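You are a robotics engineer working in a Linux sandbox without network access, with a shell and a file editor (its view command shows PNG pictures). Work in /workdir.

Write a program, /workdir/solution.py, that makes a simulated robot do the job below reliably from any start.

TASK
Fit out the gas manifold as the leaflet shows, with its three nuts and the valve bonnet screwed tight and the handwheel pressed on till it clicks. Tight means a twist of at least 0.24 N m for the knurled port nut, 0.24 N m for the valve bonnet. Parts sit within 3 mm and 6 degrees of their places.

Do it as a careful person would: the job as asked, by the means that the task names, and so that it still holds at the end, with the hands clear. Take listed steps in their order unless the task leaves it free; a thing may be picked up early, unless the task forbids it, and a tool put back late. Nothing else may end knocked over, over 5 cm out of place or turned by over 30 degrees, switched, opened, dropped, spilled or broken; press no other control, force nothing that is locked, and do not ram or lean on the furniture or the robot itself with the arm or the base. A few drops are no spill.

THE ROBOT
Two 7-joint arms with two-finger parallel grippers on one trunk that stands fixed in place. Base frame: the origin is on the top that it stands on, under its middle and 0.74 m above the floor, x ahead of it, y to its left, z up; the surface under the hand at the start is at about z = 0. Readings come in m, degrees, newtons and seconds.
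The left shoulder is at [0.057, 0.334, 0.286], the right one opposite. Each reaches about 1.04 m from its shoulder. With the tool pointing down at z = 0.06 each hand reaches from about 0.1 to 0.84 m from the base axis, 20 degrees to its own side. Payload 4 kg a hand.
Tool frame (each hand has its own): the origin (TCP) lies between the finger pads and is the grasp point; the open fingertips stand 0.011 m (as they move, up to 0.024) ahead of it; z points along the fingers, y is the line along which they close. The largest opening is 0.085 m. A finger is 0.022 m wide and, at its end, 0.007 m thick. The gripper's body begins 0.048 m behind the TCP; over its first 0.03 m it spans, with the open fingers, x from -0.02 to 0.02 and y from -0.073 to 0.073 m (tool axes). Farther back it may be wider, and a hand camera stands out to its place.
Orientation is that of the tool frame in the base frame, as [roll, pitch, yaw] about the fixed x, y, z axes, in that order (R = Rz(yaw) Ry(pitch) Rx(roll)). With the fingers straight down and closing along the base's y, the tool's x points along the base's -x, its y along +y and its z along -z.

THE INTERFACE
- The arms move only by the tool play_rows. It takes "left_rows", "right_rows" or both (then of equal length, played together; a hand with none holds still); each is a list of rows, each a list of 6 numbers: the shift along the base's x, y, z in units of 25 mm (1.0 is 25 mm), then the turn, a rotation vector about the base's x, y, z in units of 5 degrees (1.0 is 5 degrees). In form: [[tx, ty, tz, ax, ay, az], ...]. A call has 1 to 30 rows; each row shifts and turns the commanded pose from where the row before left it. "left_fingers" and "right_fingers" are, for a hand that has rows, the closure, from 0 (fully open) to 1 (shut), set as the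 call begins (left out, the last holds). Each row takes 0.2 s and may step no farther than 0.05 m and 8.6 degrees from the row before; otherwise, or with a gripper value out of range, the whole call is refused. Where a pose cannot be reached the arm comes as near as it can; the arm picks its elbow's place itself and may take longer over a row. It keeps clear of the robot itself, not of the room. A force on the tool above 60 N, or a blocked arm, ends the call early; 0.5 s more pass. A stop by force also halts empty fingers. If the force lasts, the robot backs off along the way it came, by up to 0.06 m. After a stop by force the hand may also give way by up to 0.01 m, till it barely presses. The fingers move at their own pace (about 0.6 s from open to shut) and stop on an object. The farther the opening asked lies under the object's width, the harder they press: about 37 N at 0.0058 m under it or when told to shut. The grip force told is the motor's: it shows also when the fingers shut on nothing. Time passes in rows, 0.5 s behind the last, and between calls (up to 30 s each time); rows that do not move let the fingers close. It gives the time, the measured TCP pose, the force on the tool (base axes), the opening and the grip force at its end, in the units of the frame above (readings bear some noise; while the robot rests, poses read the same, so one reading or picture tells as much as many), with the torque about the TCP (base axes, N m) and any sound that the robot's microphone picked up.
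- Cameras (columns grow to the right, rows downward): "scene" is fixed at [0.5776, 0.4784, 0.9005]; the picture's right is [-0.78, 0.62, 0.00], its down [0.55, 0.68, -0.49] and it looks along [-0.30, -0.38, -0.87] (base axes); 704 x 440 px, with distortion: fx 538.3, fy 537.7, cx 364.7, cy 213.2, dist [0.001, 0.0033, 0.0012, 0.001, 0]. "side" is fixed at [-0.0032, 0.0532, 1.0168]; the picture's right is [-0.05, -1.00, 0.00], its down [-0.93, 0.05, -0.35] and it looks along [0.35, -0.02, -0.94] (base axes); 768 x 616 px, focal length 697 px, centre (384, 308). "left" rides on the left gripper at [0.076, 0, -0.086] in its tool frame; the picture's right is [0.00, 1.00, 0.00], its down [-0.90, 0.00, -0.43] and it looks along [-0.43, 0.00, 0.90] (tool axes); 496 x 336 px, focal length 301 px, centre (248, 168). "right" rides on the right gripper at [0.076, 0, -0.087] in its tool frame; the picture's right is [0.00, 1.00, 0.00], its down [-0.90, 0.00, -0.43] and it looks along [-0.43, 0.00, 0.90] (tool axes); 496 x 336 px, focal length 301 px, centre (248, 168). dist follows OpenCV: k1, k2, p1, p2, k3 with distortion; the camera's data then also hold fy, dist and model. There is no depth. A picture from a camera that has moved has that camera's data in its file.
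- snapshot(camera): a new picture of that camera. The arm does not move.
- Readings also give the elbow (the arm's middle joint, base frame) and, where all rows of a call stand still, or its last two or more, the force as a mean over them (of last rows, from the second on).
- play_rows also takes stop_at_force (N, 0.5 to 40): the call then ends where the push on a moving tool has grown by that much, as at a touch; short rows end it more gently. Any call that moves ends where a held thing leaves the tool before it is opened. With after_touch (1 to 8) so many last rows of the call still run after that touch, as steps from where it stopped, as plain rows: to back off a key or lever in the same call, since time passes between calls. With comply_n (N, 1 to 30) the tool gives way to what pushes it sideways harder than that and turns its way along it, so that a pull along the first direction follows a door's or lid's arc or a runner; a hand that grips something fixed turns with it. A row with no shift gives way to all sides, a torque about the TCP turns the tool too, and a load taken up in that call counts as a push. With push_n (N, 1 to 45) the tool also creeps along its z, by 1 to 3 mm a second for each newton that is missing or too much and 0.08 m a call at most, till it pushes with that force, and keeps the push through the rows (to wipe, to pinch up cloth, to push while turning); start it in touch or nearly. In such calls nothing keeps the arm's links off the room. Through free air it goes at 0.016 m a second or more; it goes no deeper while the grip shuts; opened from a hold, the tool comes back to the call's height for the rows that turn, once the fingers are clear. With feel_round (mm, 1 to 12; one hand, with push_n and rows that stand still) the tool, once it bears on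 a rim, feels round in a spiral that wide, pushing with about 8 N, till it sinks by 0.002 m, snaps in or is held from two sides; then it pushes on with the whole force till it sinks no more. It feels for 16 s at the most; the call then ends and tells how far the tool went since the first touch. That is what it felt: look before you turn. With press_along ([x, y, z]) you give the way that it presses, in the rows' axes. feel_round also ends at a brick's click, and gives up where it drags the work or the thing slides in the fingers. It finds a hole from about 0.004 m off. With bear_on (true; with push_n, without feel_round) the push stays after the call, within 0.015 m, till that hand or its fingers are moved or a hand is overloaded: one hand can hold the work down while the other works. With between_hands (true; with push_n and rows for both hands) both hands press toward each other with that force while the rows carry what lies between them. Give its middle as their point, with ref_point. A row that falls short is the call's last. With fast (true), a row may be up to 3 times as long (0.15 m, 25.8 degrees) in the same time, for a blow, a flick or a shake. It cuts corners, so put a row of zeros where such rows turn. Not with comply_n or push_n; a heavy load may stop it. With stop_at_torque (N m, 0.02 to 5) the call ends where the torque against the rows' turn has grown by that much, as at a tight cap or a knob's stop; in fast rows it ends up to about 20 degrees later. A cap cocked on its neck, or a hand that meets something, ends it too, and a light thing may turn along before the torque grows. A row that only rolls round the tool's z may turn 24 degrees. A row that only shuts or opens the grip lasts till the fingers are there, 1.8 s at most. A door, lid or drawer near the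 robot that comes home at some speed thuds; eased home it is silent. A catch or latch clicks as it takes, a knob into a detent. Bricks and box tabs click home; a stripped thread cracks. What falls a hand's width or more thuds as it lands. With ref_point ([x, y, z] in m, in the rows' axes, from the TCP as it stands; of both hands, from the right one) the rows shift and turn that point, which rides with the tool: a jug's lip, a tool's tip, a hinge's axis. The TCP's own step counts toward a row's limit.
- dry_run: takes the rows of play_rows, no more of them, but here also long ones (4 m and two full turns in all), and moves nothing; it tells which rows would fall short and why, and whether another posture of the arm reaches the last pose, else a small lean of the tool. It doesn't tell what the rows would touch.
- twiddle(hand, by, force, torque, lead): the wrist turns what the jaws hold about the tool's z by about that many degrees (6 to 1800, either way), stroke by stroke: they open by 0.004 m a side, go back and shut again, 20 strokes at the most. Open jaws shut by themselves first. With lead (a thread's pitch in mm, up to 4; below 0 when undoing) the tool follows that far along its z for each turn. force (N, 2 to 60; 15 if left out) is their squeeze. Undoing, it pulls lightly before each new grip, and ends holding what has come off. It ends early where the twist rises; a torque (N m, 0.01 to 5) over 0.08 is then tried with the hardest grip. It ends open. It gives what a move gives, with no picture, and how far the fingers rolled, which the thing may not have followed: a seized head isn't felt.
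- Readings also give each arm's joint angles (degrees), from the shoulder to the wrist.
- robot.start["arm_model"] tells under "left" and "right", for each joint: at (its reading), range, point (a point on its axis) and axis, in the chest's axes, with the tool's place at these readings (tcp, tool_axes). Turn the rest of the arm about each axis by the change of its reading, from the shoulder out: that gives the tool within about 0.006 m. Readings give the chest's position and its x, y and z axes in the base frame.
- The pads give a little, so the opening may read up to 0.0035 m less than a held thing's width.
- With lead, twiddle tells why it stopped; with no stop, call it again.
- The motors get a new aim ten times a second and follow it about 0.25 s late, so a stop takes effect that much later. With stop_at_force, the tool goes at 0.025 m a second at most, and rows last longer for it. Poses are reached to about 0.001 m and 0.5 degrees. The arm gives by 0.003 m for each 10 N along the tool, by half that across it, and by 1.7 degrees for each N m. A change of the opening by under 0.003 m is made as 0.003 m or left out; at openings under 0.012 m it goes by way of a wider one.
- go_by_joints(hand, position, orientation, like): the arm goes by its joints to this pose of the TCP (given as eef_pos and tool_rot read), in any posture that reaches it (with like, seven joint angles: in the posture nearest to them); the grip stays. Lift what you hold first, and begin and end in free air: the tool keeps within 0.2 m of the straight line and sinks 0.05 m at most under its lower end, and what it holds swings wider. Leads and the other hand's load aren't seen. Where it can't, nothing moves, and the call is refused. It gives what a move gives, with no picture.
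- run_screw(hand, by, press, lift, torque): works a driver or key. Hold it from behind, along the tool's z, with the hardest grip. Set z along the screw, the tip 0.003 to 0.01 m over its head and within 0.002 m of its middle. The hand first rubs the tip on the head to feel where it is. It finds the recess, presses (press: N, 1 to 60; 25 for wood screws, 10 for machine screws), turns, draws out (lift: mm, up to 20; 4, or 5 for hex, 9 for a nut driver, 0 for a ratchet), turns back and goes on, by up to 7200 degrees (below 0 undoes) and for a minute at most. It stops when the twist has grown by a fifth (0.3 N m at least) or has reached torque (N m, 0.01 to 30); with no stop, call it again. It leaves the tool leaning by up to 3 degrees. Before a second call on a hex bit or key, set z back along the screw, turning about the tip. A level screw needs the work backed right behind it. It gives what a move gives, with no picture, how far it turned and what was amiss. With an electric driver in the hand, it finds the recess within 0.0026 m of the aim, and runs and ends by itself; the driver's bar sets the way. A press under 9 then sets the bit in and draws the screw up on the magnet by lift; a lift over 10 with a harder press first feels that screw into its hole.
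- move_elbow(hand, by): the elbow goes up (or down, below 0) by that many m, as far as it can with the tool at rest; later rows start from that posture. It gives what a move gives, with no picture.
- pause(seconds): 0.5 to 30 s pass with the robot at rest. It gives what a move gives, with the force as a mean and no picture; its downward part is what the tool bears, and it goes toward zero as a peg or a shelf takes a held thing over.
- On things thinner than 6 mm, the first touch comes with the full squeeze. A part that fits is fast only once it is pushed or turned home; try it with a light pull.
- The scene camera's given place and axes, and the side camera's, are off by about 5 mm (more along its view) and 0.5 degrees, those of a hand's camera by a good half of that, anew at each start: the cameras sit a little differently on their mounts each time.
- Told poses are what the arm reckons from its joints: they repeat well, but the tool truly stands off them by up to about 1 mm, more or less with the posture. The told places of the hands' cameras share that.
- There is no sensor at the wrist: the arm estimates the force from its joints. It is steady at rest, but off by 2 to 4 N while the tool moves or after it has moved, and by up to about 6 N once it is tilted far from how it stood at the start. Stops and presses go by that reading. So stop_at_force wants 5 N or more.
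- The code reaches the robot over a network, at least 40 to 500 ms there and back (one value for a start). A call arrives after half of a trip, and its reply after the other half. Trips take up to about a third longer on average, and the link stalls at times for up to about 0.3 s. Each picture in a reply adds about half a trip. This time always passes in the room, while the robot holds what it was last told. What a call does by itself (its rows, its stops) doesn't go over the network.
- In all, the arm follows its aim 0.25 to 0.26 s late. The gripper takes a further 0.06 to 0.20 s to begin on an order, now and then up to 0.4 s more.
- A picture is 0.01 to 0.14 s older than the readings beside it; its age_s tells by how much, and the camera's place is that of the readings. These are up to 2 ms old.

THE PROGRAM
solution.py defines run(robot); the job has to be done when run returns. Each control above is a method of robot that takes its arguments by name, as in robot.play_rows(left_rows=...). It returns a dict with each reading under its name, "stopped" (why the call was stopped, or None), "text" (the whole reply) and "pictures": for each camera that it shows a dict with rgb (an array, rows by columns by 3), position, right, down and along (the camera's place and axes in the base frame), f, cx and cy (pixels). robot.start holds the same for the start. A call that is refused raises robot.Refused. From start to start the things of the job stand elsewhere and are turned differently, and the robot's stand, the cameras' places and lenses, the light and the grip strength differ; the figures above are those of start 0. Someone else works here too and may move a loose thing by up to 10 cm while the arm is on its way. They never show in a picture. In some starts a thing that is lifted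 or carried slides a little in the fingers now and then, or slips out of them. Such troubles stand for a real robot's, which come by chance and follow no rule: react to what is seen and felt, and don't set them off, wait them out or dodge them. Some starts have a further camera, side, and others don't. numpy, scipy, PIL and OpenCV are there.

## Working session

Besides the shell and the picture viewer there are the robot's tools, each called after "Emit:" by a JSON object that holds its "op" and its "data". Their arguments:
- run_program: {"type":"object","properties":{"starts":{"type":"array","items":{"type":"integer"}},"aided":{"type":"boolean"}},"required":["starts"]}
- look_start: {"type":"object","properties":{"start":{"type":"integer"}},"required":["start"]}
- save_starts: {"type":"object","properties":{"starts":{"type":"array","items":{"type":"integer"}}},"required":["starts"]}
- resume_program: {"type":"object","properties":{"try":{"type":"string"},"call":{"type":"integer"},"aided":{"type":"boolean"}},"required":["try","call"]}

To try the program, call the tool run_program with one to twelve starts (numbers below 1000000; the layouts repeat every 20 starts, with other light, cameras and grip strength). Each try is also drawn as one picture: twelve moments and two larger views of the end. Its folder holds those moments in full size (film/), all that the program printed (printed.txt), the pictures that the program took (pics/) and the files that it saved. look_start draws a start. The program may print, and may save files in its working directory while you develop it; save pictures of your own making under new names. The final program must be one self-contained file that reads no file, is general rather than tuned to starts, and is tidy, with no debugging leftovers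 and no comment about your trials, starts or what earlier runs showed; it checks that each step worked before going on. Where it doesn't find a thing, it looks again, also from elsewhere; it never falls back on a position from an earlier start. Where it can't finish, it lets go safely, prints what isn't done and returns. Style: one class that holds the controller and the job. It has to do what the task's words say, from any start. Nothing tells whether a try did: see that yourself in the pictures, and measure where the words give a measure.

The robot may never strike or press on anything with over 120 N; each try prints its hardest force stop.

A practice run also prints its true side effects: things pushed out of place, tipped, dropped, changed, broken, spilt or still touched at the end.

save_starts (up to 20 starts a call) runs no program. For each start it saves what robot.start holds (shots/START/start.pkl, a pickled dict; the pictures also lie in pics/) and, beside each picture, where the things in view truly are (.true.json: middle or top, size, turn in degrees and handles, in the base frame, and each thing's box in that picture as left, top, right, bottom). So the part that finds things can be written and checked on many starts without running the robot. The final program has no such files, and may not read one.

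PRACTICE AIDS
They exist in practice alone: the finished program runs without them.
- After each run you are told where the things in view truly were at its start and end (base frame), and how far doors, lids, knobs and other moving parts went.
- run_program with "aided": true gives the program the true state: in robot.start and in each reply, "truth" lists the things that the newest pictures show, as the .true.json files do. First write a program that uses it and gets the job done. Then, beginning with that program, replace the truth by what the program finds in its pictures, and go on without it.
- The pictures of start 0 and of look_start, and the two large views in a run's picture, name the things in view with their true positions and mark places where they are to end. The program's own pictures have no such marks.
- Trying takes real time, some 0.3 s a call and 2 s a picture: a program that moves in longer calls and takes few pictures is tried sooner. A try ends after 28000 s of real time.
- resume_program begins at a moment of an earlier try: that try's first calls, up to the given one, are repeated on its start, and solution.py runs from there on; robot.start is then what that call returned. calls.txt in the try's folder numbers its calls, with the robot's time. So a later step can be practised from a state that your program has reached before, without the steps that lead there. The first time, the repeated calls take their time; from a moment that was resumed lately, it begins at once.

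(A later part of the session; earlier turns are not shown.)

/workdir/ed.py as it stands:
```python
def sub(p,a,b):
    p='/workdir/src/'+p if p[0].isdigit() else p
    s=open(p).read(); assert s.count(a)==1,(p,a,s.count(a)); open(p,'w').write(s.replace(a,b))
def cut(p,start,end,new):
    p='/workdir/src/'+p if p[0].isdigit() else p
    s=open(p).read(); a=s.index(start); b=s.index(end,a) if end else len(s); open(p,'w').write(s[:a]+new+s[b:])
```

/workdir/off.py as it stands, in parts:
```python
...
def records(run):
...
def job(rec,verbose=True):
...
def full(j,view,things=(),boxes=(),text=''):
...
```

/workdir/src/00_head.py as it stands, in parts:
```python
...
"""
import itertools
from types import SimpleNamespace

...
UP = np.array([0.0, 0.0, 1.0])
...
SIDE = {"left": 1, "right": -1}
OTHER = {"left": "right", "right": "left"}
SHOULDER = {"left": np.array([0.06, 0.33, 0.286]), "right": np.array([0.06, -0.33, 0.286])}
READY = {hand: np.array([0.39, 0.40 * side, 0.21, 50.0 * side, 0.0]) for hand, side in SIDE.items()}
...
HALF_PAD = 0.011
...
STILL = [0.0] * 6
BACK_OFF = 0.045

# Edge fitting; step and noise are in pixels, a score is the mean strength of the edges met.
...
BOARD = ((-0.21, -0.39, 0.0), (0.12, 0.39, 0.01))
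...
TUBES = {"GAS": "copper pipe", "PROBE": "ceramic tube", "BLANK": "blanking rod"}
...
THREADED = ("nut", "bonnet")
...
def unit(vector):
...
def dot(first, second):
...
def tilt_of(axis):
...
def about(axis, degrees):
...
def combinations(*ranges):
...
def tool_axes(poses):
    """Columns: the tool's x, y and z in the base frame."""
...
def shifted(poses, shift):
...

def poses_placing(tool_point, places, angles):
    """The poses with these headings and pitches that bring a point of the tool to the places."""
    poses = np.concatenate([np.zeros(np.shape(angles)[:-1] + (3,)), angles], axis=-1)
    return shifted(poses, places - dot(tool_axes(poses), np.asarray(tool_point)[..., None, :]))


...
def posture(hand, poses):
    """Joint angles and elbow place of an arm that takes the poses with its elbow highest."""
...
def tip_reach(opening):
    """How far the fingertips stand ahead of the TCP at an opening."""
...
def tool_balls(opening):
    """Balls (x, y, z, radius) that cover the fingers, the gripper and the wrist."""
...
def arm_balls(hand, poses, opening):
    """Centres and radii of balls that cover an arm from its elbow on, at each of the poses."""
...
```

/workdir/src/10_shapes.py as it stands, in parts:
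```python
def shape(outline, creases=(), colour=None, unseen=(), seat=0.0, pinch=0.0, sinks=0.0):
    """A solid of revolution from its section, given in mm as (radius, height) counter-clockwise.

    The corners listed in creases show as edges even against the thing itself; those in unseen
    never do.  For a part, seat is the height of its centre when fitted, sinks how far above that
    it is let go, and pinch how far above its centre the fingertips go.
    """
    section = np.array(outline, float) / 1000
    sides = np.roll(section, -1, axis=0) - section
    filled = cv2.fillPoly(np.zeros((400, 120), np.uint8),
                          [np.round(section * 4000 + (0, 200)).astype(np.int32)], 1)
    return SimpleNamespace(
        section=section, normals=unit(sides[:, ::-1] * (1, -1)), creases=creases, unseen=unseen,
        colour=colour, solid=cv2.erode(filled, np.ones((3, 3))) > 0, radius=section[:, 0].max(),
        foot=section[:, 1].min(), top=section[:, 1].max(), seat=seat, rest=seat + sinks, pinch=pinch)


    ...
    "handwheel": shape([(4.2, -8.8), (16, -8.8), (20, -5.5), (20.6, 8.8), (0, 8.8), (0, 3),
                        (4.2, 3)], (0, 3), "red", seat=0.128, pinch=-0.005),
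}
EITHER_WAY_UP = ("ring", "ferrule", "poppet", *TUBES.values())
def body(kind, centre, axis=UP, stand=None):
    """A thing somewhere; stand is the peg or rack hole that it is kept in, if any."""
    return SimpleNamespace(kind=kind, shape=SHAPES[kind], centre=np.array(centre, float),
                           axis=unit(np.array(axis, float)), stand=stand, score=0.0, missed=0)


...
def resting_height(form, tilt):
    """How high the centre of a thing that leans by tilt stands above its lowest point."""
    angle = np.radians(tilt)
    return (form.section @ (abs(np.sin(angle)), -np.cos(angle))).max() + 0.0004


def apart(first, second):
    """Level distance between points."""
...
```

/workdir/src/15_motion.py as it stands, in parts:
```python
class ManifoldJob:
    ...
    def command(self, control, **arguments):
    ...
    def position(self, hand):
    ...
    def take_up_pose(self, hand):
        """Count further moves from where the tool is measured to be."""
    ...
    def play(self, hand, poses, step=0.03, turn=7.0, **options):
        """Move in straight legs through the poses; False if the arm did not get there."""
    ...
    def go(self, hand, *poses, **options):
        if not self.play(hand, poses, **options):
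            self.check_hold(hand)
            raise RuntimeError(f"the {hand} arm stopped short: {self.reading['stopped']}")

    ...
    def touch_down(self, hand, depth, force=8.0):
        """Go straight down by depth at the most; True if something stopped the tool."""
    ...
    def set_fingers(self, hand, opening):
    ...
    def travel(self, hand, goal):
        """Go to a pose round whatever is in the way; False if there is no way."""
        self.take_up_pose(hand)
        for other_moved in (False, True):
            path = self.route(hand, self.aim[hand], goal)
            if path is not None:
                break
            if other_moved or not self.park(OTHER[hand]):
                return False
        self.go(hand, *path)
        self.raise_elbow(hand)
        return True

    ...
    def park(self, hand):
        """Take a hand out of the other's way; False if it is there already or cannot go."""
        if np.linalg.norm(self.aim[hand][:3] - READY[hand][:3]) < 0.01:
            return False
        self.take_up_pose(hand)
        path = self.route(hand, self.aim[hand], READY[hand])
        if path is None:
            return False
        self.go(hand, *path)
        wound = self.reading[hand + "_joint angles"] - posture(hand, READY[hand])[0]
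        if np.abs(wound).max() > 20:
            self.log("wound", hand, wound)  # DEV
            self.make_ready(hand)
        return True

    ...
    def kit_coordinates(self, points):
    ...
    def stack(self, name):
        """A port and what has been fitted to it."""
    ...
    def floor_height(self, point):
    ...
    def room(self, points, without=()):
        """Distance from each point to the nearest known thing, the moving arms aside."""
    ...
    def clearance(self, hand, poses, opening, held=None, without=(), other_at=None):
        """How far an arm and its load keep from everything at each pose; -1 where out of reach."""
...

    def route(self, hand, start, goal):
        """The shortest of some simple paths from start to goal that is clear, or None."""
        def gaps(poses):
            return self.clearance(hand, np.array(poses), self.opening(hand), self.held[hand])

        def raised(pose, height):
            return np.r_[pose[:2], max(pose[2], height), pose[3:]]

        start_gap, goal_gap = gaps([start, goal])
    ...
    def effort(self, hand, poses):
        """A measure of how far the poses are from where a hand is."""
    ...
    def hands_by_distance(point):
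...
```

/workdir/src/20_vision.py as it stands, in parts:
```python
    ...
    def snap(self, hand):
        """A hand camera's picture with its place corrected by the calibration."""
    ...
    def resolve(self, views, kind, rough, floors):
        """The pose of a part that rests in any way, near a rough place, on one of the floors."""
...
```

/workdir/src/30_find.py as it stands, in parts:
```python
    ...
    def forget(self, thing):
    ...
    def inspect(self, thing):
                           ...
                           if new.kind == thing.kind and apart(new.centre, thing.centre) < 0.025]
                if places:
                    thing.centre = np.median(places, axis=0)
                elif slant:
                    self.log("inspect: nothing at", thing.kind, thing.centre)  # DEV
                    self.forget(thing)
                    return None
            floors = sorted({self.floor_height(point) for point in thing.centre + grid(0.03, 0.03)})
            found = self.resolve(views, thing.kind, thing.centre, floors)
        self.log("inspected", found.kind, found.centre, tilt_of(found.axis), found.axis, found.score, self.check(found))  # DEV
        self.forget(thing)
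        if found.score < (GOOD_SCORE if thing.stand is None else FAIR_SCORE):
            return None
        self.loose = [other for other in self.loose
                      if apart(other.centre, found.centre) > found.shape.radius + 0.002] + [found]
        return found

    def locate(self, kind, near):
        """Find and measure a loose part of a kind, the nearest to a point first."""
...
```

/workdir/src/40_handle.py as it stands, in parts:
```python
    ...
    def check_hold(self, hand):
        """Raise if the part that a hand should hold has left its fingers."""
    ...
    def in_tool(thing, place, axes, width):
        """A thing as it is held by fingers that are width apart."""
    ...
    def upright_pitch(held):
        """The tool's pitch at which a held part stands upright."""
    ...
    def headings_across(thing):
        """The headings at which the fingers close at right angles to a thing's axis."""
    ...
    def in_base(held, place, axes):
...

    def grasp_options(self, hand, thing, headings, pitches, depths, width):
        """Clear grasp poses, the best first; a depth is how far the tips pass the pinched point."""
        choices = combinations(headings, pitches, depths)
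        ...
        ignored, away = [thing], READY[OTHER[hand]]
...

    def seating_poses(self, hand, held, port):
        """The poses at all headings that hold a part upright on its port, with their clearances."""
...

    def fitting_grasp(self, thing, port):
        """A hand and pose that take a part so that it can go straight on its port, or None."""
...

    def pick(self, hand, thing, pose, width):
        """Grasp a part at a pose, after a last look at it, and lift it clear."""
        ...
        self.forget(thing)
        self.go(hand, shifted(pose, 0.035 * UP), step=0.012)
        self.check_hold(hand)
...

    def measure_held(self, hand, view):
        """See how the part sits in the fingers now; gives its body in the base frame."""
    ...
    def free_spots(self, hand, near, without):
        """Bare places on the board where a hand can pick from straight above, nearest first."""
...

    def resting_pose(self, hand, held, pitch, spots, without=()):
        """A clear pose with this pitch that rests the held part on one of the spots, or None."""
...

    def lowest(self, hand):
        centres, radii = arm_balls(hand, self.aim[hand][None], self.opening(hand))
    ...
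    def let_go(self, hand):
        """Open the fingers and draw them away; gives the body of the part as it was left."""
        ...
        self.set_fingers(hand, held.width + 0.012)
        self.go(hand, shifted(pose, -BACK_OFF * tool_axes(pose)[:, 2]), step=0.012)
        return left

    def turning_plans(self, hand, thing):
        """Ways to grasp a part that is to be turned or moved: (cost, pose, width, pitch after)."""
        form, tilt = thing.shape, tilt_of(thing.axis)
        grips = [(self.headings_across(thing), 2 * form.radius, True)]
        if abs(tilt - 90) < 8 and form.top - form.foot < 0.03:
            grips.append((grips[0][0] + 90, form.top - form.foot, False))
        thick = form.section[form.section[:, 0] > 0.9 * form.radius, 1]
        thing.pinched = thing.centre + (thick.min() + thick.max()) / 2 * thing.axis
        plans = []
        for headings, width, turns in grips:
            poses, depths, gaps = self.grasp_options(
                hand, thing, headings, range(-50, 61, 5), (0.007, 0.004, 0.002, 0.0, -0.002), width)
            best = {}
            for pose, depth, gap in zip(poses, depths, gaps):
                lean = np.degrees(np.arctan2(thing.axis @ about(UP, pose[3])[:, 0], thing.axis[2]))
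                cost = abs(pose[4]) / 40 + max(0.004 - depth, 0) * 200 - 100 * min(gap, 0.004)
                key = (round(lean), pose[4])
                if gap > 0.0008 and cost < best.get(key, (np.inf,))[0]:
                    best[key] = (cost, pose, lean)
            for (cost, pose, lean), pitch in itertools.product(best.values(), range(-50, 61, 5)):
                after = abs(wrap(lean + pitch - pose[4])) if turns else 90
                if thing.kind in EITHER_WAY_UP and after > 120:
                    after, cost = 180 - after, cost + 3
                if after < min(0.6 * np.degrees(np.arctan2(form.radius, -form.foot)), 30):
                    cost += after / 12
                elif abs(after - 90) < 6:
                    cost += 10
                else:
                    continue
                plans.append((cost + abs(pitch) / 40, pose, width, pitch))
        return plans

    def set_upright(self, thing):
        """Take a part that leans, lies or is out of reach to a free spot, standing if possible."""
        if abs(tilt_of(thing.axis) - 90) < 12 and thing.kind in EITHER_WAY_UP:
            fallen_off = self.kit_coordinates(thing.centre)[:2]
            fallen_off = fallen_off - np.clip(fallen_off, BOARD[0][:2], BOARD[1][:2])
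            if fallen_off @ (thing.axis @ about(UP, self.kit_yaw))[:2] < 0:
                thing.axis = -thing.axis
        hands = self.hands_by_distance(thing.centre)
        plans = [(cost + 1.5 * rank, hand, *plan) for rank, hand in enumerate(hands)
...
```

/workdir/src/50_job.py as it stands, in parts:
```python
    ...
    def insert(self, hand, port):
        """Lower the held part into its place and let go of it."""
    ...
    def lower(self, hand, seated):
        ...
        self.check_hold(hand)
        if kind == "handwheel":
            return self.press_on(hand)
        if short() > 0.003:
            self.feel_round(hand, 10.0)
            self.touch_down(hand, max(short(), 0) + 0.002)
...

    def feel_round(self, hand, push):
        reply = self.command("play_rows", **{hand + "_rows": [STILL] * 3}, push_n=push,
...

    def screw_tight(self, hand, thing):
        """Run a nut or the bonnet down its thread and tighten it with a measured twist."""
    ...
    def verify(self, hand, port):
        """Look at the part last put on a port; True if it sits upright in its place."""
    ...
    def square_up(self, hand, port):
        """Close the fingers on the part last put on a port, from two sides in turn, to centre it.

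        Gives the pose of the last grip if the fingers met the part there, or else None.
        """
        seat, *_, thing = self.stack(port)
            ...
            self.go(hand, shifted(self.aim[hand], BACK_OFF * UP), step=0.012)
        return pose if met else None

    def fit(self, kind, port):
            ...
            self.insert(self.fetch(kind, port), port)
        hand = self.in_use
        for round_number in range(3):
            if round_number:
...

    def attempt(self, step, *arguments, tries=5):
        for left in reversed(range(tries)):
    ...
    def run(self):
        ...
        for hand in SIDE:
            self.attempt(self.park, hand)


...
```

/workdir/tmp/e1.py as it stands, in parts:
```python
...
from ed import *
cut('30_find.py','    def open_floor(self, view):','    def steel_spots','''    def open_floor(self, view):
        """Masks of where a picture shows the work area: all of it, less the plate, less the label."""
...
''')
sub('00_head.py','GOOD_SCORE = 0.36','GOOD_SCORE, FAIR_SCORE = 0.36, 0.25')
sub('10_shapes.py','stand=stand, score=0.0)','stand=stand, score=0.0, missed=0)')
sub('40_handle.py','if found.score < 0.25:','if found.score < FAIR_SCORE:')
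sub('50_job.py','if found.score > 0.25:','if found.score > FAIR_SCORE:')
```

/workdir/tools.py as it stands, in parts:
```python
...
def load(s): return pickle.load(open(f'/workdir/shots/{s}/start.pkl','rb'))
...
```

View /workdir/tmp/a.png

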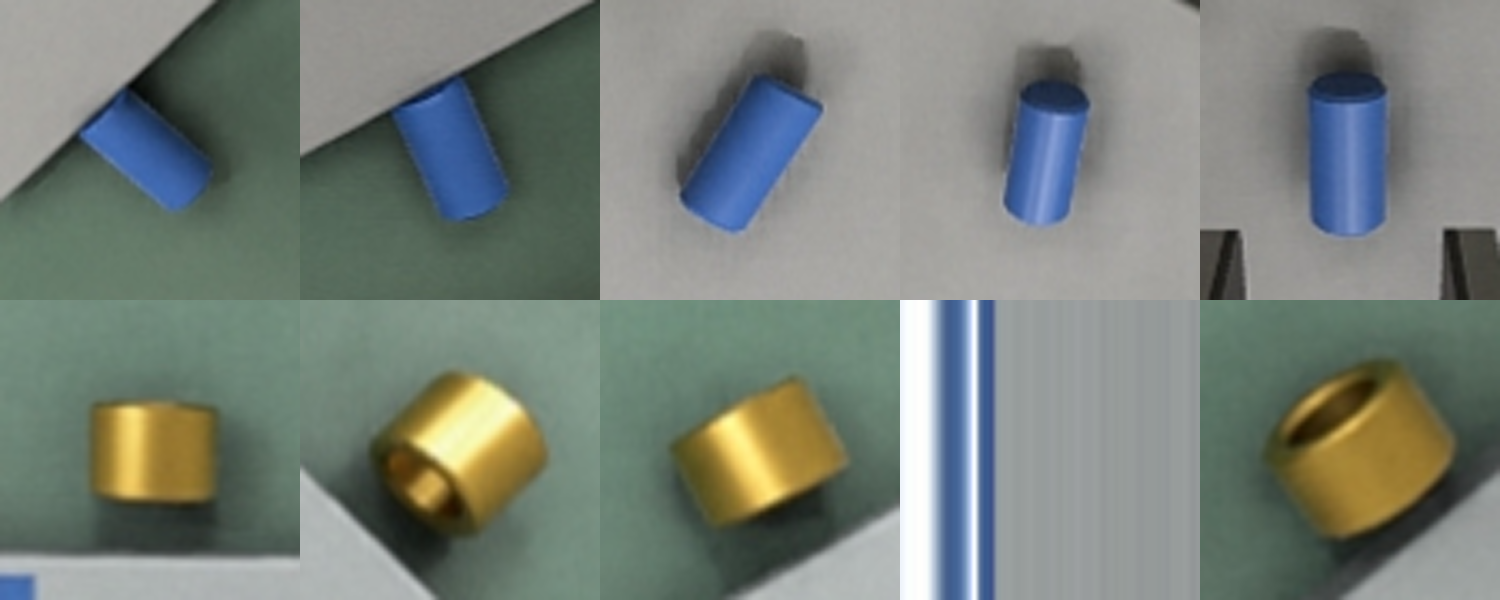

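```bash
cd /workdir; cat > tmp/e2.py <<'EOF'
import sys; sys.path.insert(0,'/workdir')
from ed import *
sub('00_head.py','BACK_OFF = 0.045\n','BACK_OFF, LIFT = 0.045, 0.035\nPITCHES = range(-45, 61, 5)\n')
sub('00_head.py','''def poses_placing(''','''def backed_off(poses):
    return shifted(poses, -BACK_OFF * tool_axes(poses)[..., 2])


def poses_placing(''')
sub('10_shapes.py','''    angle = np.radians(tilt)
    return (form.section @ (abs(np.sin(angle)), -np.cos(angle))).max() + 0.0004''','''    angle = np.radians(tilt)
    return (form.section @ (abs(np.sin(angle)), -np.cos(angle))).max(axis=0) + 0.0004''')
sub('10_shapes.py','seat=0.128, pinch=-0.005),','seat=0.128, pinch=-0.005, sinks=0.002),')
sub('10_shapes.py','''    return SimpleNamespace(
        section=section,''','''    thick = section[section[:, 0] > 0.9 * section[:, 0].max(), 1]
    return SimpleNamespace(
        barrel=np.arange(thick.min(), thick.max(), 0.0005), section=section,''')
sub('15_motion.py','''        if not self.play(hand, poses, **options):
            self.check_hold(hand)
            raise''','''        there = self.play(hand, poses, **options)
        if not there and not self.reading["stopped"]:
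            near = np.linalg.norm(self.position(hand) - poses[-1][:3]) < 0.015
            there = near and self.play(hand, poses[-1:], **options)
        if not there:
            self.check_hold(hand)
            raise''')
sub('15_motion.py','path = self.route(hand, self.aim[hand], goal)','path = self.route(hand, self.aim[hand], goal, self.opening(hand), self.held[hand])')
sub('15_motion.py','path = self.route(hand, self.aim[hand], READY[hand])','path = self.route(hand, self.aim[hand], READY[hand], self.opening(hand), self.held[hand])')
sub('15_motion.py','def route(self, hand, start, goal):','def route(self, hand, start, goal, opening, held, other_at=None):')
sub('15_motion.py','np.array(poses), self.opening(hand), self.held[hand])','np.array(poses), opening, held, other_at=other_at)')
sub('30_find.py','''            found = self.resolve(views, thing.kind, thing.centre, floors)
''','''            found = self.resolve(views, thing.kind, thing.centre, floors)
            if found.kind in EITHER_WAY_UP and tilt_of(found.axis) > 75:
                local = self.kit_coordinates(found.centre)
                off_board = about(UP, self.kit_yaw) @ (local - np.clip(local, *BOARD)) * (1, 1, 0)
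                found.axis *= np.copysign(1, found.axis @ (thing.axis + 100 * off_board))
''')
cut('40_handle.py','    def grasp_options(','    def seating_poses','''    def grasp_options(self, hand, thing, point, choices, width):
        """Grasp poses and their costs, which are infinite where a grasp is blocked or too slight.

        A choice is a heading, a pitch, and how far the point lies off the pads' middle line and
        behind the fingertips.
        """
        tip, away = tip_reach(width), READY[OTHER[hand]]
        poses = poses_placing(np.c_[choices[:, 2], 0 * choices[:, 2], tip - choices[:, 3]], point,
                              choices[:, :2])
        barrel = thing.centre + thing.shape.barrel[:, None] * thing.axis
        local = (barrel - poses[:, None, :3]) @ tool_axes(poses)
        gripped = 0.0005 * ((np.abs(local[..., 0]) < HALF_PAD - 0.001)
                            & (local[..., 2] < tip - 0.0005)).sum(axis=1)
        usable = np.flatnonzero(gripped >= min(0.004, 0.0003 * len(barrel)))
        for way, opening, gap in ((poses, width, 0.0), (poses, width + 0.014, 0.0),
                                  (backed_off(poses), width + 0.014, 0.003)):
            usable = usable[self.clearance(hand, way[usable], opening, None, [thing], away) > gap]
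        leeway = self.clearance(hand, shifted(poses[usable], 0.007 * UP), width + 0.02, None, [thing], away)
        costs = np.full(len(poses), np.inf)
        costs[usable] = (400 * np.maximum(0.008 - leeway, 0) + 400 * np.maximum(0.008 - gripped[usable], 0)
                         + 100 * np.abs(choices[usable, 2]) + np.abs(choices[usable, 1]) / 40)
        return poses, costs

    def can_carry(self, hand, grasp, held, goals):
        """Whether there is a way to a grasp, and from it to one of the goals."""
        away = READY[OTHER[hand]]
        return (len(goals) > 0
                and self.route(hand, self.aim[hand], backed_off(grasp), held.width + 0.014, None, away)
                and any(self.route(hand, shifted(grasp, LIFT * UP), goal, held.width, held, away)
                        for goal in goals))

''')
cut('40_handle.py','    def fitting_grasp(','    def pick(','''    def fitting_grasp(self, thing, port, steepest):
        """A hand and pose that take a part so that it can go straight on its port, or None."""
        form, width = thing.shape, 2 * thing.shape.radius
        pinch = form.pinch
        if tilt_of(thing.axis) < 1:
            pinch = max(pinch, self.floor_height(thing.centre) + 0.0002 - thing.centre[2])
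        choices = combinations(self.headings_across(thing), range(-steepest, steepest + 1, 5), (0.0,),
                               (0.0, -0.0015, -0.003, -0.0045))
        options = []
        for rank, hand in enumerate(self.hands_by_distance(thing.centre)):
            poses, costs = self.grasp_options(hand, thing, thing.centre + pinch * thing.axis, choices, width)
            axes = thing.axis @ tool_axes(poses)
            after = np.abs(np.degrees(np.arctan2(axes[:, 0], -axes[:, 2])))
            costs += (self.effort(hand, poses) + rank - 1000 * choices[:, 3]
                      + (after + np.abs(choices[:, 1])) / 4)
            costs[after > steepest + 1] = np.inf
            options += [(costs[index], hand, poses[index]) for index in costs.argsort()[:20]]
        for cost, hand, pose in sorted(options, key=lambda option: option[0]):
            if np.isfinite(cost):
                held = self.in_tool(thing, pose[:3], tool_axes(pose), width)
                seated, gaps = self.seating_poses(hand, held, port)
                above = shifted(seated[gaps > 0], (0.06 - form.foot) * UP)
                if len(above) > 2 and self.can_carry(hand, pose, held, above[::len(above) // 3]):
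                    self.log("grasp", hand, pose, self.upright_pitch(held), cost)  # DEV
                    return hand, pose
        return None

''')
sub('40_handle.py','self.go(hand, shifted(pose, 0.035 * UP), step=0.012)','self.go(hand, shifted(pose, LIFT * UP), step=0.012)')
cut('40_handle.py','    def resting_pose(','    def lowest(','''    def resting_poses(self, hand, held, pitch, spots, without=()):
        """Clear poses with this pitch that hold a part just over one of the spots, the best first.

        A part that is to lie is best laid with its top toward the arm, to be stood up from there.
        """
        choices = combinations(range(len(spots)), range(0, 360, 20))
        level = np.r_[0, 0, 0, 0, pitch]
        axes, fingers = tool_axes(level), tool_balls(held.width)
        height = max(resting_height(held.shape, tilt_of(axes @ held.axis)),
                     ((held.centre - fingers[:, :3]) @ axes[2] + fingers[:, 3]).max())
        places = spots[choices[:, 0].astype(int)] + (height + 0.001) * UP
        poses = poses_placing(held.centre, places, np.c_[choices[:, 1], np.full(len(choices), pitch)])
        away = READY[OTHER[hand]]
        poses = poses[self.clearance(hand, poses, held.width, None, without, away) > 0.0005]
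        for way in (backed_off, lambda poses: shifted(poses, 0.03 * UP)):
            poses = poses[self.clearance(hand, way(poses), held.width + 0.014, None, without, away) > 0.012]
        outward = unit((poses[:, :3] - SHOULDER[hand]) * (1, 1, 0))
        cost = self.effort(hand, poses) + 3 * dot(tool_axes(poses) @ held.axis, outward)
        return shifted(poses[cost.argsort()], 0.025 * UP)

    def set_down(self, hand, pitches):
        """Put the held part on a free spot of the board, with the tool at one of the pitches."""
        held = self.held[hand]
        spots = self.free_spots(hand, self.aim[hand][:3], ())
        if not any(self.travel(hand, pose) for pitch in pitches for some in (spots[:8], spots[8:])
                   for pose in self.resting_poses(hand, held, pitch, some)[:24:4]):
            raise RuntimeError(f"there is no place to put the {held.kind} down")
        seen = self.measure_held(hand, self.snap(hand))
        lowest = min(seen.centre[2] - resting_height(held.shape, tilt_of(seen.axis)), self.lowest(hand))
        self.touch_down(hand, lowest - self.floor_height(seen.centre) - 0.0003)
        self.loose.append(self.let_go(hand))

    def empty_hands(self):
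        """Put down whatever is held: standing if that can be done, or else lying."""
        for hand, held in self.held.items():
            if held is not None:
                self.check_hold(hand)
                pitches = self.upright_pitch(held) + np.array([0, 90, -90, 180, -180])
                self.set_down(hand, [*pitches[np.abs(pitches) < 61], 0])

''')
sub('40_handle.py','self.go(hand, shifted(pose, -BACK_OFF * tool_axes(pose)[:, 2]), step=0.012)','self.go(hand, backed_off(pose), step=0.012)')
cut('40_handle.py','    def turning_plans(','','''    def turning_plans(self, hand, thing):
        """Ways to grasp a part and set it down again, standing or lying, each with its cost."""
        form, tilt = thing.shape, tilt_of(thing.axis)
        steady = min(0.6 * np.degrees(np.arctan2(form.radius, -form.foot)), 25)
        grips = [(self.headings_across(thing), 2 * form.radius)]
        if abs(tilt - 90) < 8 and form.top - form.foot < 0.03:
            grips.append((grips[0][0] + 90, form.top - form.foot))
        spots_on_pad = combinations((0.0,) if tilt < 1 else np.linspace(-0.009, 0.009, 7),
                                    np.linspace(-0.005, 0.007, 7))
        for headings, width in grips:
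            choices = np.array([(*angles, *spot) for angles in combinations(headings, PITCHES)
                                for spot in spots_on_pad])
            poses, costs = self.grasp_options(hand, thing, thing.centre + form.barrel.mean() * thing.axis,
                                              choices, width)
            axes = tool_axes(poses)
            centres = ((thing.centre - poses[:, None, :3]) @ axes)[:, 0]
            for pitch in PITCHES:
                up = tool_axes(np.r_[0, 0, 0, 0, pitch])[2]
                after = np.degrees(np.arccos(np.clip(thing.axis @ axes @ up, -1, 1)))
                corner = tip_reach(width) * up[2] - HALF_PAD * abs(up[0])
                drop = np.maximum(centres @ up - resting_height(form, after) - corner + 0.001, 0)
                lean = np.minimum(after, 180 - after) if thing.kind in EITHER_WAY_UP else after
                stands = (lean < steady) & (thing.kind not in TUBES.values())
                total = costs + 700 * drop + abs(pitch) / 40 + np.select(
                    [drop > 0.003, stands, np.abs(after - 90) < 6],
                    [np.inf, 2 * lean / steady + 3 * (after > 90), 20], np.inf)
                best = total.reshape(-1, len(spots_on_pad)).argmin(axis=1)
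                for index in best + len(spots_on_pad) * np.arange(len(best)):
                    if np.isfinite(total[index]):
                        yield SimpleNamespace(cost=total[index], hand=hand, pose=poses[index],
                                              width=width, pitch=pitch, stands=stands[index])

    def turning_plan(self, thing):
        """The best way to take a part to a free spot, standing if possible; None if there is none."""
        hands = self.hands_by_distance(thing.centre)
        spots = {hand: self.free_spots(hand, thing.centre, [thing])[::3] for hand in hands}
        plans = sorted((plan for hand in hands for plan in self.turning_plans(hand, thing)),
                       key=lambda plan: plan.cost + 1.5 * hands.index(plan.hand))
        for stands in (True, False):
            for plan in [plan for plan in plans if plan.stands == stands][:30]:
                held = self.in_tool(thing, plan.pose[:3], tool_axes(plan.pose), plan.width)
                goals = self.resting_poses(plan.hand, held, plan.pitch, spots[plan.hand], [thing])
                if self.can_carry(plan.hand, plan.pose, held, goals[:12:4]):
                    self.log("turning plan", vars(plan), held.centre)  # DEV
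                    return plan
        return None

    def fetch(self, kind, port):
        """Get a part of a kind into a hand so that it can be held upright; gives that hand."""
        self.empty_hands()
        near = self.port(port).centre
        for _ in range(5):
            thing = self.locate(kind, near)
            grasp = self.fitting_grasp(thing, port, 20)
            plan = None if grasp else self.turning_plan(thing)
            if not grasp and not (plan and plan.stands):
                grasp = self.fitting_grasp(thing, port, 55)
            if grasp:
                self.pick(grasp[0], thing, grasp[1], 2 * thing.shape.radius)
                return grasp[0]
            if not plan:
                raise RuntimeError(f"no grasp was found for the {kind}")
            self.pick(plan.hand, thing, plan.pose, plan.width)
            self.set_down(plan.hand, [plan.pitch])
            near = self.last_seen[kind]
        raise RuntimeError(f"the {kind} could not be stood upright")
''')
sub('50_job.py','''        if kind == "handwheel":
            return self.press_on(hand)
''','')
cut('50_job.py','    def feel_round(','    def screw_tight','''    def feel_round(self, hand):
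        self.command("play_rows", **{hand + "_rows": [STILL] * 3}, push_n=10.0, feel_round=4.0,
                     press_along=[0.0, 0.0, -1.0])
        self.log("  feel", str(self.reading["stopped"])[:80])  # DEV
        self.take_up_pose(hand)
        self.check_hold(hand)

    def press_on(self, hand, thing):
        """Push the handwheel down its stem with the shut fingertips, and listen for the click."""
        above = np.r_[thing.centre[:2], thing.centre[2] + thing.shape.top + tip_reach(0.0) + 0.01,
                      self.aim[hand][3], 0]
        self.set_fingers(hand, 0.0)
        if not self.travel(hand, above):
            raise RuntimeError("there is no way to the handwheel")
        self.touch_down(hand, 0.036, 34.0)
        thing.clicked = any(sound in self.reading["text"] for sound in ("snap", "click"))
        self.go(hand, shifted(above, 0.02 * UP), step=0.012)

''')
sub('50_job.py','self.feel_round(hand, 10.0)','self.feel_round(hand)')
sub('10_shapes.py','score=0.0, missed=0)','score=0.0, missed=0,\n                           clicked=False)')
sub('50_job.py','''        Gives the pose of the last grip if the fingers met the part there, or else None.
''','''        Gives whether the fingers met the part there.
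''')
sub('50_job.py','        return pose if met else None\n','        return met\n')
cut('50_job.py','        hand = self.in_use\n','    def attempt','''        hand, thing = self.in_use, stack[-1]
        for _ in range(3):
            if kind in THREADED:
                self.screw_tight(hand, thing)
            if kind == "handwheel" and not thing.clicked:
                self.press_on(hand, thing)
            if self.verify(hand, port) and (thing.clicked or kind != "handwheel"):
                return
            if not self.square_up(hand, port):
                self.last_seen[kind] = stack.pop().centre
                break
        raise RuntimeError(f"the {kind} does not sit right at the {port} port")

    def recover(self):
        """After a failed step: bring both hands into free air and put down what is held."""
        for hand in SIDE:
            if self.clearance(hand, self.aim[hand][None], self.opening(hand), self.held[hand])[0] < 0.01:
                self.play(hand, [shifted(self.aim[hand], 0.04 * UP)], step=0.004, stop_at_force=15.0)
        with contextlib.suppress(RuntimeError):
            self.empty_hands()

''')
sub('00_head.py','import itertools\n','import contextlib\nimport itertools\n')
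sub('50_job.py','''            self.attempt(self.park, hand)
''','''            with contextlib.suppress(RuntimeError):
                self.attempt(self.park, hand, tries=2)
''')
EOF
python tmp/e2.py && python build.py && cat > t9.py <<'EOF'
from off import *
import json
# plan for every loose part of every layout, from its true pose
def truth(s):
    T={}
    for f in glob.glob(f'/workdir/shots/{s}/pics/*.true.json'):
        d=json.load(open(f))
        for t in (d if isinstance(d,list) else d.get('things',d)): T[(t['name'],tuple(t['centre']))]=t
    return list(T.values())
cases=[('018_start17',30,body('poppet',[0.4981,-0.325,0.0082],[0.9921,0.0108,0.1254]),'VENT'),
('018_start17',35,body('poppet',[0.4444,-0.2498,0.0176],[0.9311,0.3616,0.0485]),'VENT'),
('018_start17',70,body('poppet',[0.5076,-0.1909,0.0074],[0.8611,-0.5078,0.0263]),'VENT'),
('018_start7',70,body('nut',[0.2252,-0.2114,0.0221]),'PROBE'),
('018_start7',39,body('bonnet',[0.5931,-0.4048,0.0165],[0.5597,0.554,-0.6163]),'VENT'),
('018_start18',32,body('ferrule',[0.1894,0.3888,0.0068]),'GAS')]
import re
for run in ('017_start1','017_start2','017_start3','017_start17'):
    L=open(f'runs/{run}/log.txt').read().split('\n')
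    for a,b in zip(L,L[1:]):
        if 'inspected' in a and 'direct False' in b:
            m=re.match(r'\d+ p(\d+) \d+s inspected (\w+) \[(.*?)\] \S+ \[(.*?)\]',a); cases.append((run,int(m[1])-1,body(m[2],[float(x) for x in m[3].split()],[float(x) for x in m[4].split()]),'GAS' if m[2] in('nut','ferrule') else 'VENT'))
for run,p,thing,port in cases:
    j=job(records(run)[p]); j.aim={h:READY[h].copy() for h in SIDE}
    j.loose=[t for t in j.loose if apart(t.centre,thing.centre)>0.025 and not (t.kind==thing.kind and t.kind in('poppet','bonnet'))]+[thing]
    print('==',run,thing.kind,thing.centre,tilt_of(thing.axis).round()); t=time.time()
    g=j.fitting_grasp(thing,port,20)
    if not g: j.turning_plan(thing); j.fitting_grasp(thing,port,55)
    print('   cpu',round(time.time()-t,1))
EOF
python t9.py 2>&1 | sed 's/np.float64//g; s/array//g; s/\(\.[0-9]\{4\}\)[0-9]*/\1/g; s/  */ /g'
```

```text
1718 lines
== 018_start17 poppet [ 0.4981 -0.325 0.0082] 83.0
turning plan {'cost': (20.4949), 'hand': 'right', 'pose': ([ 0.5011, -0.325 , 0.0318, 180.6237, 0. ]), 'width': (0.0138), 'pitch': -5, 'stands': np.False_} [-0.003 0. 0.0236]
 cpu 0.4
== 018_start17 poppet [ 0.4444 -0.2498 0.0176] 87.0
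turning plan {'cost': (20.0), 'hand': 'right', 'pose': ([ 0.4444, -0.2498, 0.0412, 201.2241, 0. ]), 'width': (0.0138), 'pitch': 0, 'stands': np.False_} [0. 0. 0.0236]
 cpu 0.7
== 018_start17 poppet [ 0.5076 -0.1909 0.0074] 88.0
 cpu 0.4
== 018_start7 nut [ 0.2252 -0.2114 0.0221] 0.0
grasp right [ 0.2292 -0.2114 0.037 0. 10. ] 9.9999 8.8786
 cpu 12.8
== 018_start7 bonnet [ 0.5931 -0.4048 0.0165] 128.0
turning plan {'cost': (21.375), 'hand': 'right', 'pose': ([ 0.5849, -0.4129, 0.0462, 44.7068, -10. ]), 'width': (0.0355), 'pitch': -45, 'stands': np.False_} [-0.0063 -0. 0.0312]
 cpu 0.6
== 018_start18 ferrule [0.1894 0.3888 0.0068] 0.0
grasp left [ 0.1988 0.3888 0.0306 180. -20. ] -20.0 21.3859
 cpu 0.1
== 017_start1 ferrule [0.1892 0.1239 0.0102] 88.0
turning plan {'cost': (6.9651), 'hand': 'left', 'pose': ([ 0.202 , 0.1236, 0.0301, 178.635 , -40. ]), 'width': (0.0195), 'pitch': 35, 'stands': np.True_} [0.003 0. 0.0235]
 cpu 0.5
== 017_start2 ferrule [0.1936 0.0561 0.012 ] 33.0
turning plan {'cost': (1.2779), 'hand': 'left', 'pose': ([ 0.1899, 0.0561, 0.0331, -179.5312, 10. ]), 'width': (0.0195), 'pitch': -20, 'stands': np.True_} [-0. -0. 0.0214]
grasp left [0.1947 0.0561 0.0348 0.4688 0. ] 33.3667 14.4598
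 cpu 0.6
== 017_start17 nut [ 0.1417 -0.2825 0.0184] 21.0
turning plan {'cost': (2.6394), 'hand': 'right', 'pose': ([ 0.1555, -0.2831, 0.036 , 177.6282, -30. ]), 'width': (0.0355), 'pitch': -45, 'stands': np.True_} [-0.0032 -0. 0.0221]
grasp left [ 0.1513 -0.2829 0.0363 177.6282 -15. ] -35.8057 30.3812
 cpu 0.4
== 017_start17 poppet [ 0.498 -0.3249 0.007 ] 85.0
turning plan {'cost': (20.6), 'hand': 'right', 'pose': ([ 0.504 , -0.3248, 0.0306, 181.1973, 0. ]), 'width': (0.0138), 'pitch': 0, 'stands': np.False_} [-0.006 -0. 0.0236]
 cpu 0.4
```

```bash
cd /workdir; cat > t10.py <<'EOF'
from off import *
j=job(records('018_start17')[35]); j.aim={h:READY[h].copy() for h in SIDE}
thing=body('poppet',[0.4444,-0.2498,0.0176],[0.9311,0.3616,0.0485]); j.loose=[t for t in j.loose if t.kind!='poppet']+[thing]
for hand in SIDE:
    plans=sorted([p for p in j.turning_plans(hand,thing) if p.stands],key=lambda p:p.cost); print(hand,len(plans))
    for p in plans[:5]: print(vars(p))
    for h in j.headings_across(thing):
        for pitch in (-40,-35,-30,-25,30,40,50,60):
            P=poses_placing((0,0,tip_reach(0.0138)+0.003),thing.centre,np.array([[h,pitch]])); c,r=arm_balls(hand,P,0.0138); g=j.room(c,[thing])[0]-r
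            print(round(h),pitch,posture(hand,P)[0].round(),j.clearance(hand,P,0.0138,None,[thing]),g.min().round(4),c[0,g.argmin()],r[g.argmin()])
EOF
python t10.py | head -24
```

```text
left 0
21 -40 [[75. 72.  0. 44. 42. 74. 69.]] [-0.0065] 0.0031 [ 0.4398 -0.2665  0.0135] 0.0005
21 -35 [[73. 70.  0. 45. 37. 72. 72.]] [-0.0265] 0.004 [ 0.4395 -0.2666  0.0144] 0.0005
21 -30 [[70. 69.  0. 45. 32. 70. 76.]] [-0.0407] 0.0049 [ 0.4393 -0.2667  0.0154] 0.0005
21 -25 [[68. 68.  0. 45. 27. 69. 80.]] [-0.0521] 0.0059 [ 0.4392 -0.2667  0.0163] 0.0005
21 30 [[ 44.  88.   0.   0. -28. 104. 111.]] [-1.] -0.0066 [ 0.5383 -0.2047  0.0935] 0.026
21 40 [[ 41.  91.   0.   0. -36. 107. 113.]] [-1.] -0.0368 [ 0.6467 -0.1712  0.2762] 0.05
21 50 [[ 38.  94.   0.   0. -45. 111. 114.]] [-1.] -0.0595 [ 0.6552 -0.168   0.2073] 0.05
21 60 [[ 36.  97.   0.   0. -53. 114. 114.]] [-1.] -0.0823 [ 0.717  -0.1439  0.1864] 0.05
201 -40 [[ 41.  91.   0.   0. -36. 107. -67.]] [-1.] -0.0368 [ 0.6467 -0.1712  0.2762] 0.05
201 -35 [[ 42.  89.   0.   0. -32. 105. -68.]] [-1.] -0.0247 [ 0.5666 -0.1916  0.0691] 0.031
201 -30 [[ 44.  88.   0.   0. -28. 104. -69.]] [-1.] -0.0229 [ 0.5619 -0.1934  0.0807] 0.031
201 -25 [[ 46.  87.   0.   0. -23. 102. -70.]] [-1.] -0.0207 [ 0.5563 -0.1956  0.0918] 0.031
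201 30 [[  70.   69.    0.   45.   32.   70. -104.]] [-0.0407] 0.0049 [ 0.4293 -0.2408  0.0154] 0.0005
201 40 [[  75.   72.    0.   44.   42.   74. -111.]] [-0.0065] 0.0031 [ 0.4298 -0.2406  0.0135] 0.0005
201 50 [[  78.   77.    0.   41.   50.   79. -117.]] [-0.0006] -0.0006 [ 0.3999 -0.3207  0.0739] 0.024
201 60 [[  81.   83.    0.   35.   58.   85. -120.]] [-0.0131] -0.0131 [ 0.3917 -0.3239  0.0614] 0.024
right 0
21 -40 [[   1.   50.    0.  157. -165.   65.   10.]] [-1.] 0.0031 [ 0.4398 -0.2665  0.0135] 0.0005
21 -35 [[   3.   42.    0.  152. -166.   49.    6.]] [-1.] 0.004 [ 0.4395 -0.2666  0.0144] 0.0005
21 -30 [[   5.   37.    0.  148. -165.   34.    2.]] [-1.] 0.0049 [ 0.4393 -0.2667  0.0154] 0.0005
21 -25 [[   6.   33.    0.  143. -163.   21.   -3.]] [-1.] 0.0059 [ 0.4392 -0.2667  0.0163] 0.0005
21 30 [[  15.   54.    0.   82.    3.   74. -175.]] [-1.] -0.0066 [ 0.5383 -0.2047  0.0935] 0.026
21 40 [[  15.   62.    0.   69.    4.   89. -175.]] [-1.] -0.0368 [ 0.6467 -0.1712  0.2762] 0.05
```

```bash
cd /workdir; cat > tmp/e3.py <<'EOF'
import sys; sys.path.insert(0,'/workdir')
from ed import *
sub('40_handle.py','''        """Clear poses with this pitch that hold a part just over one of the spots, the best first.

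        A part that is to lie is best laid with its top toward the arm, to be stood up from there.
        """
''','''        """Clear poses with this pitch that hold a part over one of the spots, the best first."""
''')
sub('40_handle.py','''        outward = unit((poses[:, :3] - SHOULDER[hand]) * (1, 1, 0))
        cost = self.effort(hand, poses) + 3 * dot(tool_axes(poses) @ held.axis, outward)
        return shifted(poses[cost.argsort()], 0.025 * UP)
''','''        cost = self.effort(hand, poses)
        if len(poses) and tilt_of(axes @ held.axis) > 45:
            cost -= 4 * self.ways_to_raise(poses[:, :3] + tool_axes(poses) @ held.centre,
                                           tool_axes(poses) @ held.axis, without)
        return shifted(poses[cost.argsort()], 0.025 * UP)

    def ways_to_raise(self, centres, axes, without):
        """For each way that a part might lie: how many steep grasps could reach it from its top."""
        facing = np.degrees(np.arctan2(axes[:, 1], axes[:, 0]))
        count = 0
        for hand, (turn, pitch) in itertools.product(SIDE, ((0, 50), (180, -35))):
            poses = poses_placing((0, 0, 0.035), centres, np.c_[facing + turn, np.full(len(axes), pitch)])
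            count += np.minimum(*(self.clearance(hand, way, 0.04, None, without, READY[OTHER[hand]])
                                  for way in (poses, backed_off(poses)))) > 0.005
        return count
''')
EOF
python tmp/e3.py && cat > t10.py <<'EOF'
from off import *
j=job(records('018_start17')[30]); j.aim={h:READY[h].copy() for h in SIDE}
for thing in (body('poppet',[0.4981,-0.325,0.0082],[0.9921,0.0108,0.1254]),body('bonnet',[0.5231,-0.4048,0.0165],[0.5597,0.554,-0.6163]),body('handwheel',[0.25,-0.3,0.0192],[0,0,-1]),body('nut',[0.25,0.2,0.0222],[0,0,-1]),body('nut',[0.47,0.2,0.0282],[1,0,0]),body('ferrule',[0.45,0.1,0.0202],[0,1,0]),body('copper pipe',[0.25,0.2,0.0163],[1,0,0]),body('copper pipe',[0.45,0.0,0.0163],[0,1,0]),body('ring',[0.25,0.2,0.0119])):
  print('=====',thing.kind)
  for step in range(4):
    j.loose=[t for t in j.loose if t.kind!=thing.kind]+[thing]; t=time.time()
    port='VENT' if thing.kind in ('poppet','bonnet','handwheel') else 'GAS'
    g=j.fitting_grasp(thing,port,20); plan=None if g else j.turning_plan(thing)
    if not g and not (plan and plan.stands): g=j.fitting_grasp(thing,port,55)
    if g or not plan: print(' ->', bool(g), round(time.time()-t,1)); break
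    held=j.in_tool(thing,plan.pose[:3],tool_axes(plan.pose),plan.width); j.aim[plan.hand]=shifted(plan.pose,LIFT*UP); j.forget(thing)
    spots=j.free_spots(plan.hand,j.aim[plan.hand][:3],()); P=j.resting_poses(plan.hand,held,plan.pitch,spots[:8])
    if not len(P): P=j.resting_poses(plan.hand,held,plan.pitch,spots[8:])
    b=j.in_base(held,P[0][:3]-0.026*UP,tool_axes(P[0])); j.aim[plan.hand]=READY[plan.hand].copy()
    ax=UP*np.sign(b.axis[2]) if plan.stands else unit(b.axis*(1,1,0)); thing=body(thing.kind,np.r_[b.centre[:2],0.01+resting_height(b.shape,tilt_of(ax))],np.abs(ax) if plan.stands else ax); print('  now',thing.centre,thing.axis,round(time.time()-t,1))
  j.forget(thing)
EOF
python t10.py 2>&1 | sed 's/np.float64//g; s/array//g; s/\(\.[0-9]\{4\}\)[0-9]*/\1/g; s/  */ /g'
```

```text
===== poppet
turning plan {'cost': (20.4949), 'hand': 'right', 'pose': ([ 0.5011, -0.325 , 0.0318, 180.6237, 0. ]), 'width': (0.0138), 'pitch': -5, 'stands': np.False_} [-0.003 0. 0.0236]
 now [ 0.4046 -0.2502 0.0173] [0.5 0.866 0. ] 0.5
turning plan {'cost': (2.2500), 'hand': 'right', 'pose': ([ 0.4119, -0.2375, 0.0383, 240. , -35. ]), 'width': (0.0138), 'pitch': 55, 'stands': np.True_} [ 0. -0. 0.0256]
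 now [ 0.4046 -0.2102 0.0234] [0. 0. 1.] 0.9
grasp right [ 0.4046 -0.2102 0.0525 340. 0. ] 0.0 2.4866
 -> True 0.6
===== bonnet
turning plan {'cost': (21.125), 'hand': 'right', 'pose': ([ 0.5164, -0.4115, 0.0464, 44.7068, -5. ]), 'width': (0.0355), 'pitch': -40, 'stands': np.False_} [-0.0068 -0. 0.0306]
 now [ 0.4445 -0.2902 0.0282] [ 0.1736 0.9848 -0. ] 0.7
turning plan {'cost': (2.25), 'hand': 'right', 'pose': ([ 0.4461, -0.2812, 0.0437, 80. , 50. ]), 'width': (0.0355), 'pitch': -40, 'stands': np.True_} [-0.006 0. 0.0171]
 now [ 0.4446 -0.2502 0.031 ] [0. 0. 1.] 0.9
grasp right [ 0.4446 -0.2502 0.0383 330. 0. ] 0.0 2.3958
 -> True 0.6
===== handwheel
turning plan {'cost': (22.125), 'hand': 'right', 'pose': ([ 0.2638, -0.3 , 0.0342, 180. , -40. ]), 'width': (0.0412), 'pitch': 45, 'stands': np.False_} [-0.001 0. 0.0204]
 now [ 0.3645 -0.2902 0.031 ] [-0.5 0.866 -0. ] 0.3
turning plan {'cost': (2.25), 'hand': 'right', 'pose': ([ 0.3562, -0.2757, 0.0462, 300. , -45. ]), 'width': (0.0412), 'pitch': 45, 'stands': np.True_} [-0.0011 0. 0.0226]
 now [ 0.3646 -0.2502 0.0192] [0. 0. 1.] 0.8
grasp right [ 0.3646 -0.2502 0.0367 340. 0. ] 0.0 2.3522
 -> True 0.5
===== nut
 -> False 0.5
===== nut
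turning plan {'cost': (20.0), 'hand': 'left', 'pose': ([0.4698, 0.2 , 0.0505, 0. , 0. ]), 'width': (0.0355), 'pitch': 0, 'stands': np.False_} [-0.0002 0. 0.0223]
 now [0.2048 0.03 0.0282] [0.5 0.866 0. ] 1.1
turning plan {'cost': (2.25), 'hand': 'left', 'pose': ([ 0.2125, 0.0433, 0.0467, 240. , -40. ]), 'width': (0.0355), 'pitch': 50, 'stands': np.True_} [0.0002 0. 0.0241]
 now [ 0.2445 -0.2901 0.0221] [0. 0. 1.] 1.0
grasp left [ 0.2445 -0.2901 0.0374 320. 0. ] 0.0 9.1426
 -> True 0.3
===== ferrule
turning plan {'cost': (3.9008), 'hand': 'right', 'pose': ([ 0.45 , 0.1089, 0.0421, 270. , -15. ]), 'width': (0.0195), 'pitch': 55, 'stands': np.True_} [-0.003 0. 0.0235]
 now [ 0.4046 -0.2102 0.0168] [0. 0. 1.] 2.7
grasp right [ 0.4046 -0.2102 0.0393 340. 0. ] 0.0 2.5732
 -> True 0.4
===== copper pipe
turning plan {'cost': (20.125), 'hand': 'left', 'pose': ([0.252 , 0.2 , 0.0399, 0. , 5. ]), 'width': (0.0116), 'pitch': 0, 'stands': np.False_} [-0.0001 0. 0.0237]
 now [0.2048 0.03 0.0163] [0.5 0.866 0. ] 0.5
turning plan {'cost': (20.0), 'hand': 'left', 'pose': ([ 0.2048, 0.0299, 0.0399, 60. , 0. ]), 'width': (0.0116), 'pitch': 0, 'stands': np.False_} [-0.0001 -0. 0.0237]
grasp left [ 0.2179 0.0526 0.0365 240. -35. ] 54.9999 30.5310
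 -> True 0.5
===== copper pipe
turning plan {'cost': (20.8791), 'hand': 'left', 'pose': ([ 0.45 , 0.004 , 0.0396, 270. , -10. ]), 'width': (0.0116), 'pitch': -5, 'stands': np.False_} [0.0001 0. 0.0237]
 now [ 0.2448 -0.0101 0.0163] [0.1736 0.9848 0. ] 0.7
turning plan {'cost': (20.0), 'hand': 'right', 'pose': ([ 0.2448, -0.0102, 0.0399, 80. , 0. ]), 'width': (0.0116), 'pitch': 0, 'stands': np.False_} [-0.0001 0. 0.0237]
grasp right [ 0.2493 0.0157 0.0365 260. -35. ] 55.0 30.8684
 -> True 0.7
===== ring
grasp right [ 0.25 0.2 0.0347 30. 0. ] 0.0 9.6379
 -> True 0.1
```

```bash
cd /workdir; cat > tmp/e3.py <<'EOF'
import sys; sys.path.insert(0,'/workdir')
from ed import *
sub('40_handle.py','''                    [drop > 0.003, stands, np.abs(after - 90) < 6],
                    [np.inf, 2 * lean / steady + 3 * (after > 90), 20], np.inf)''','''                    [drop > 0.003, stands, np.abs(after - 90) < 6, after > 170],
                    [np.inf, 2 * lean / steady + 3 * (after > 90), 20, 30], np.inf)''')
EOF
python tmp/e3.py; python build.py
```

```text
1727 lines
```

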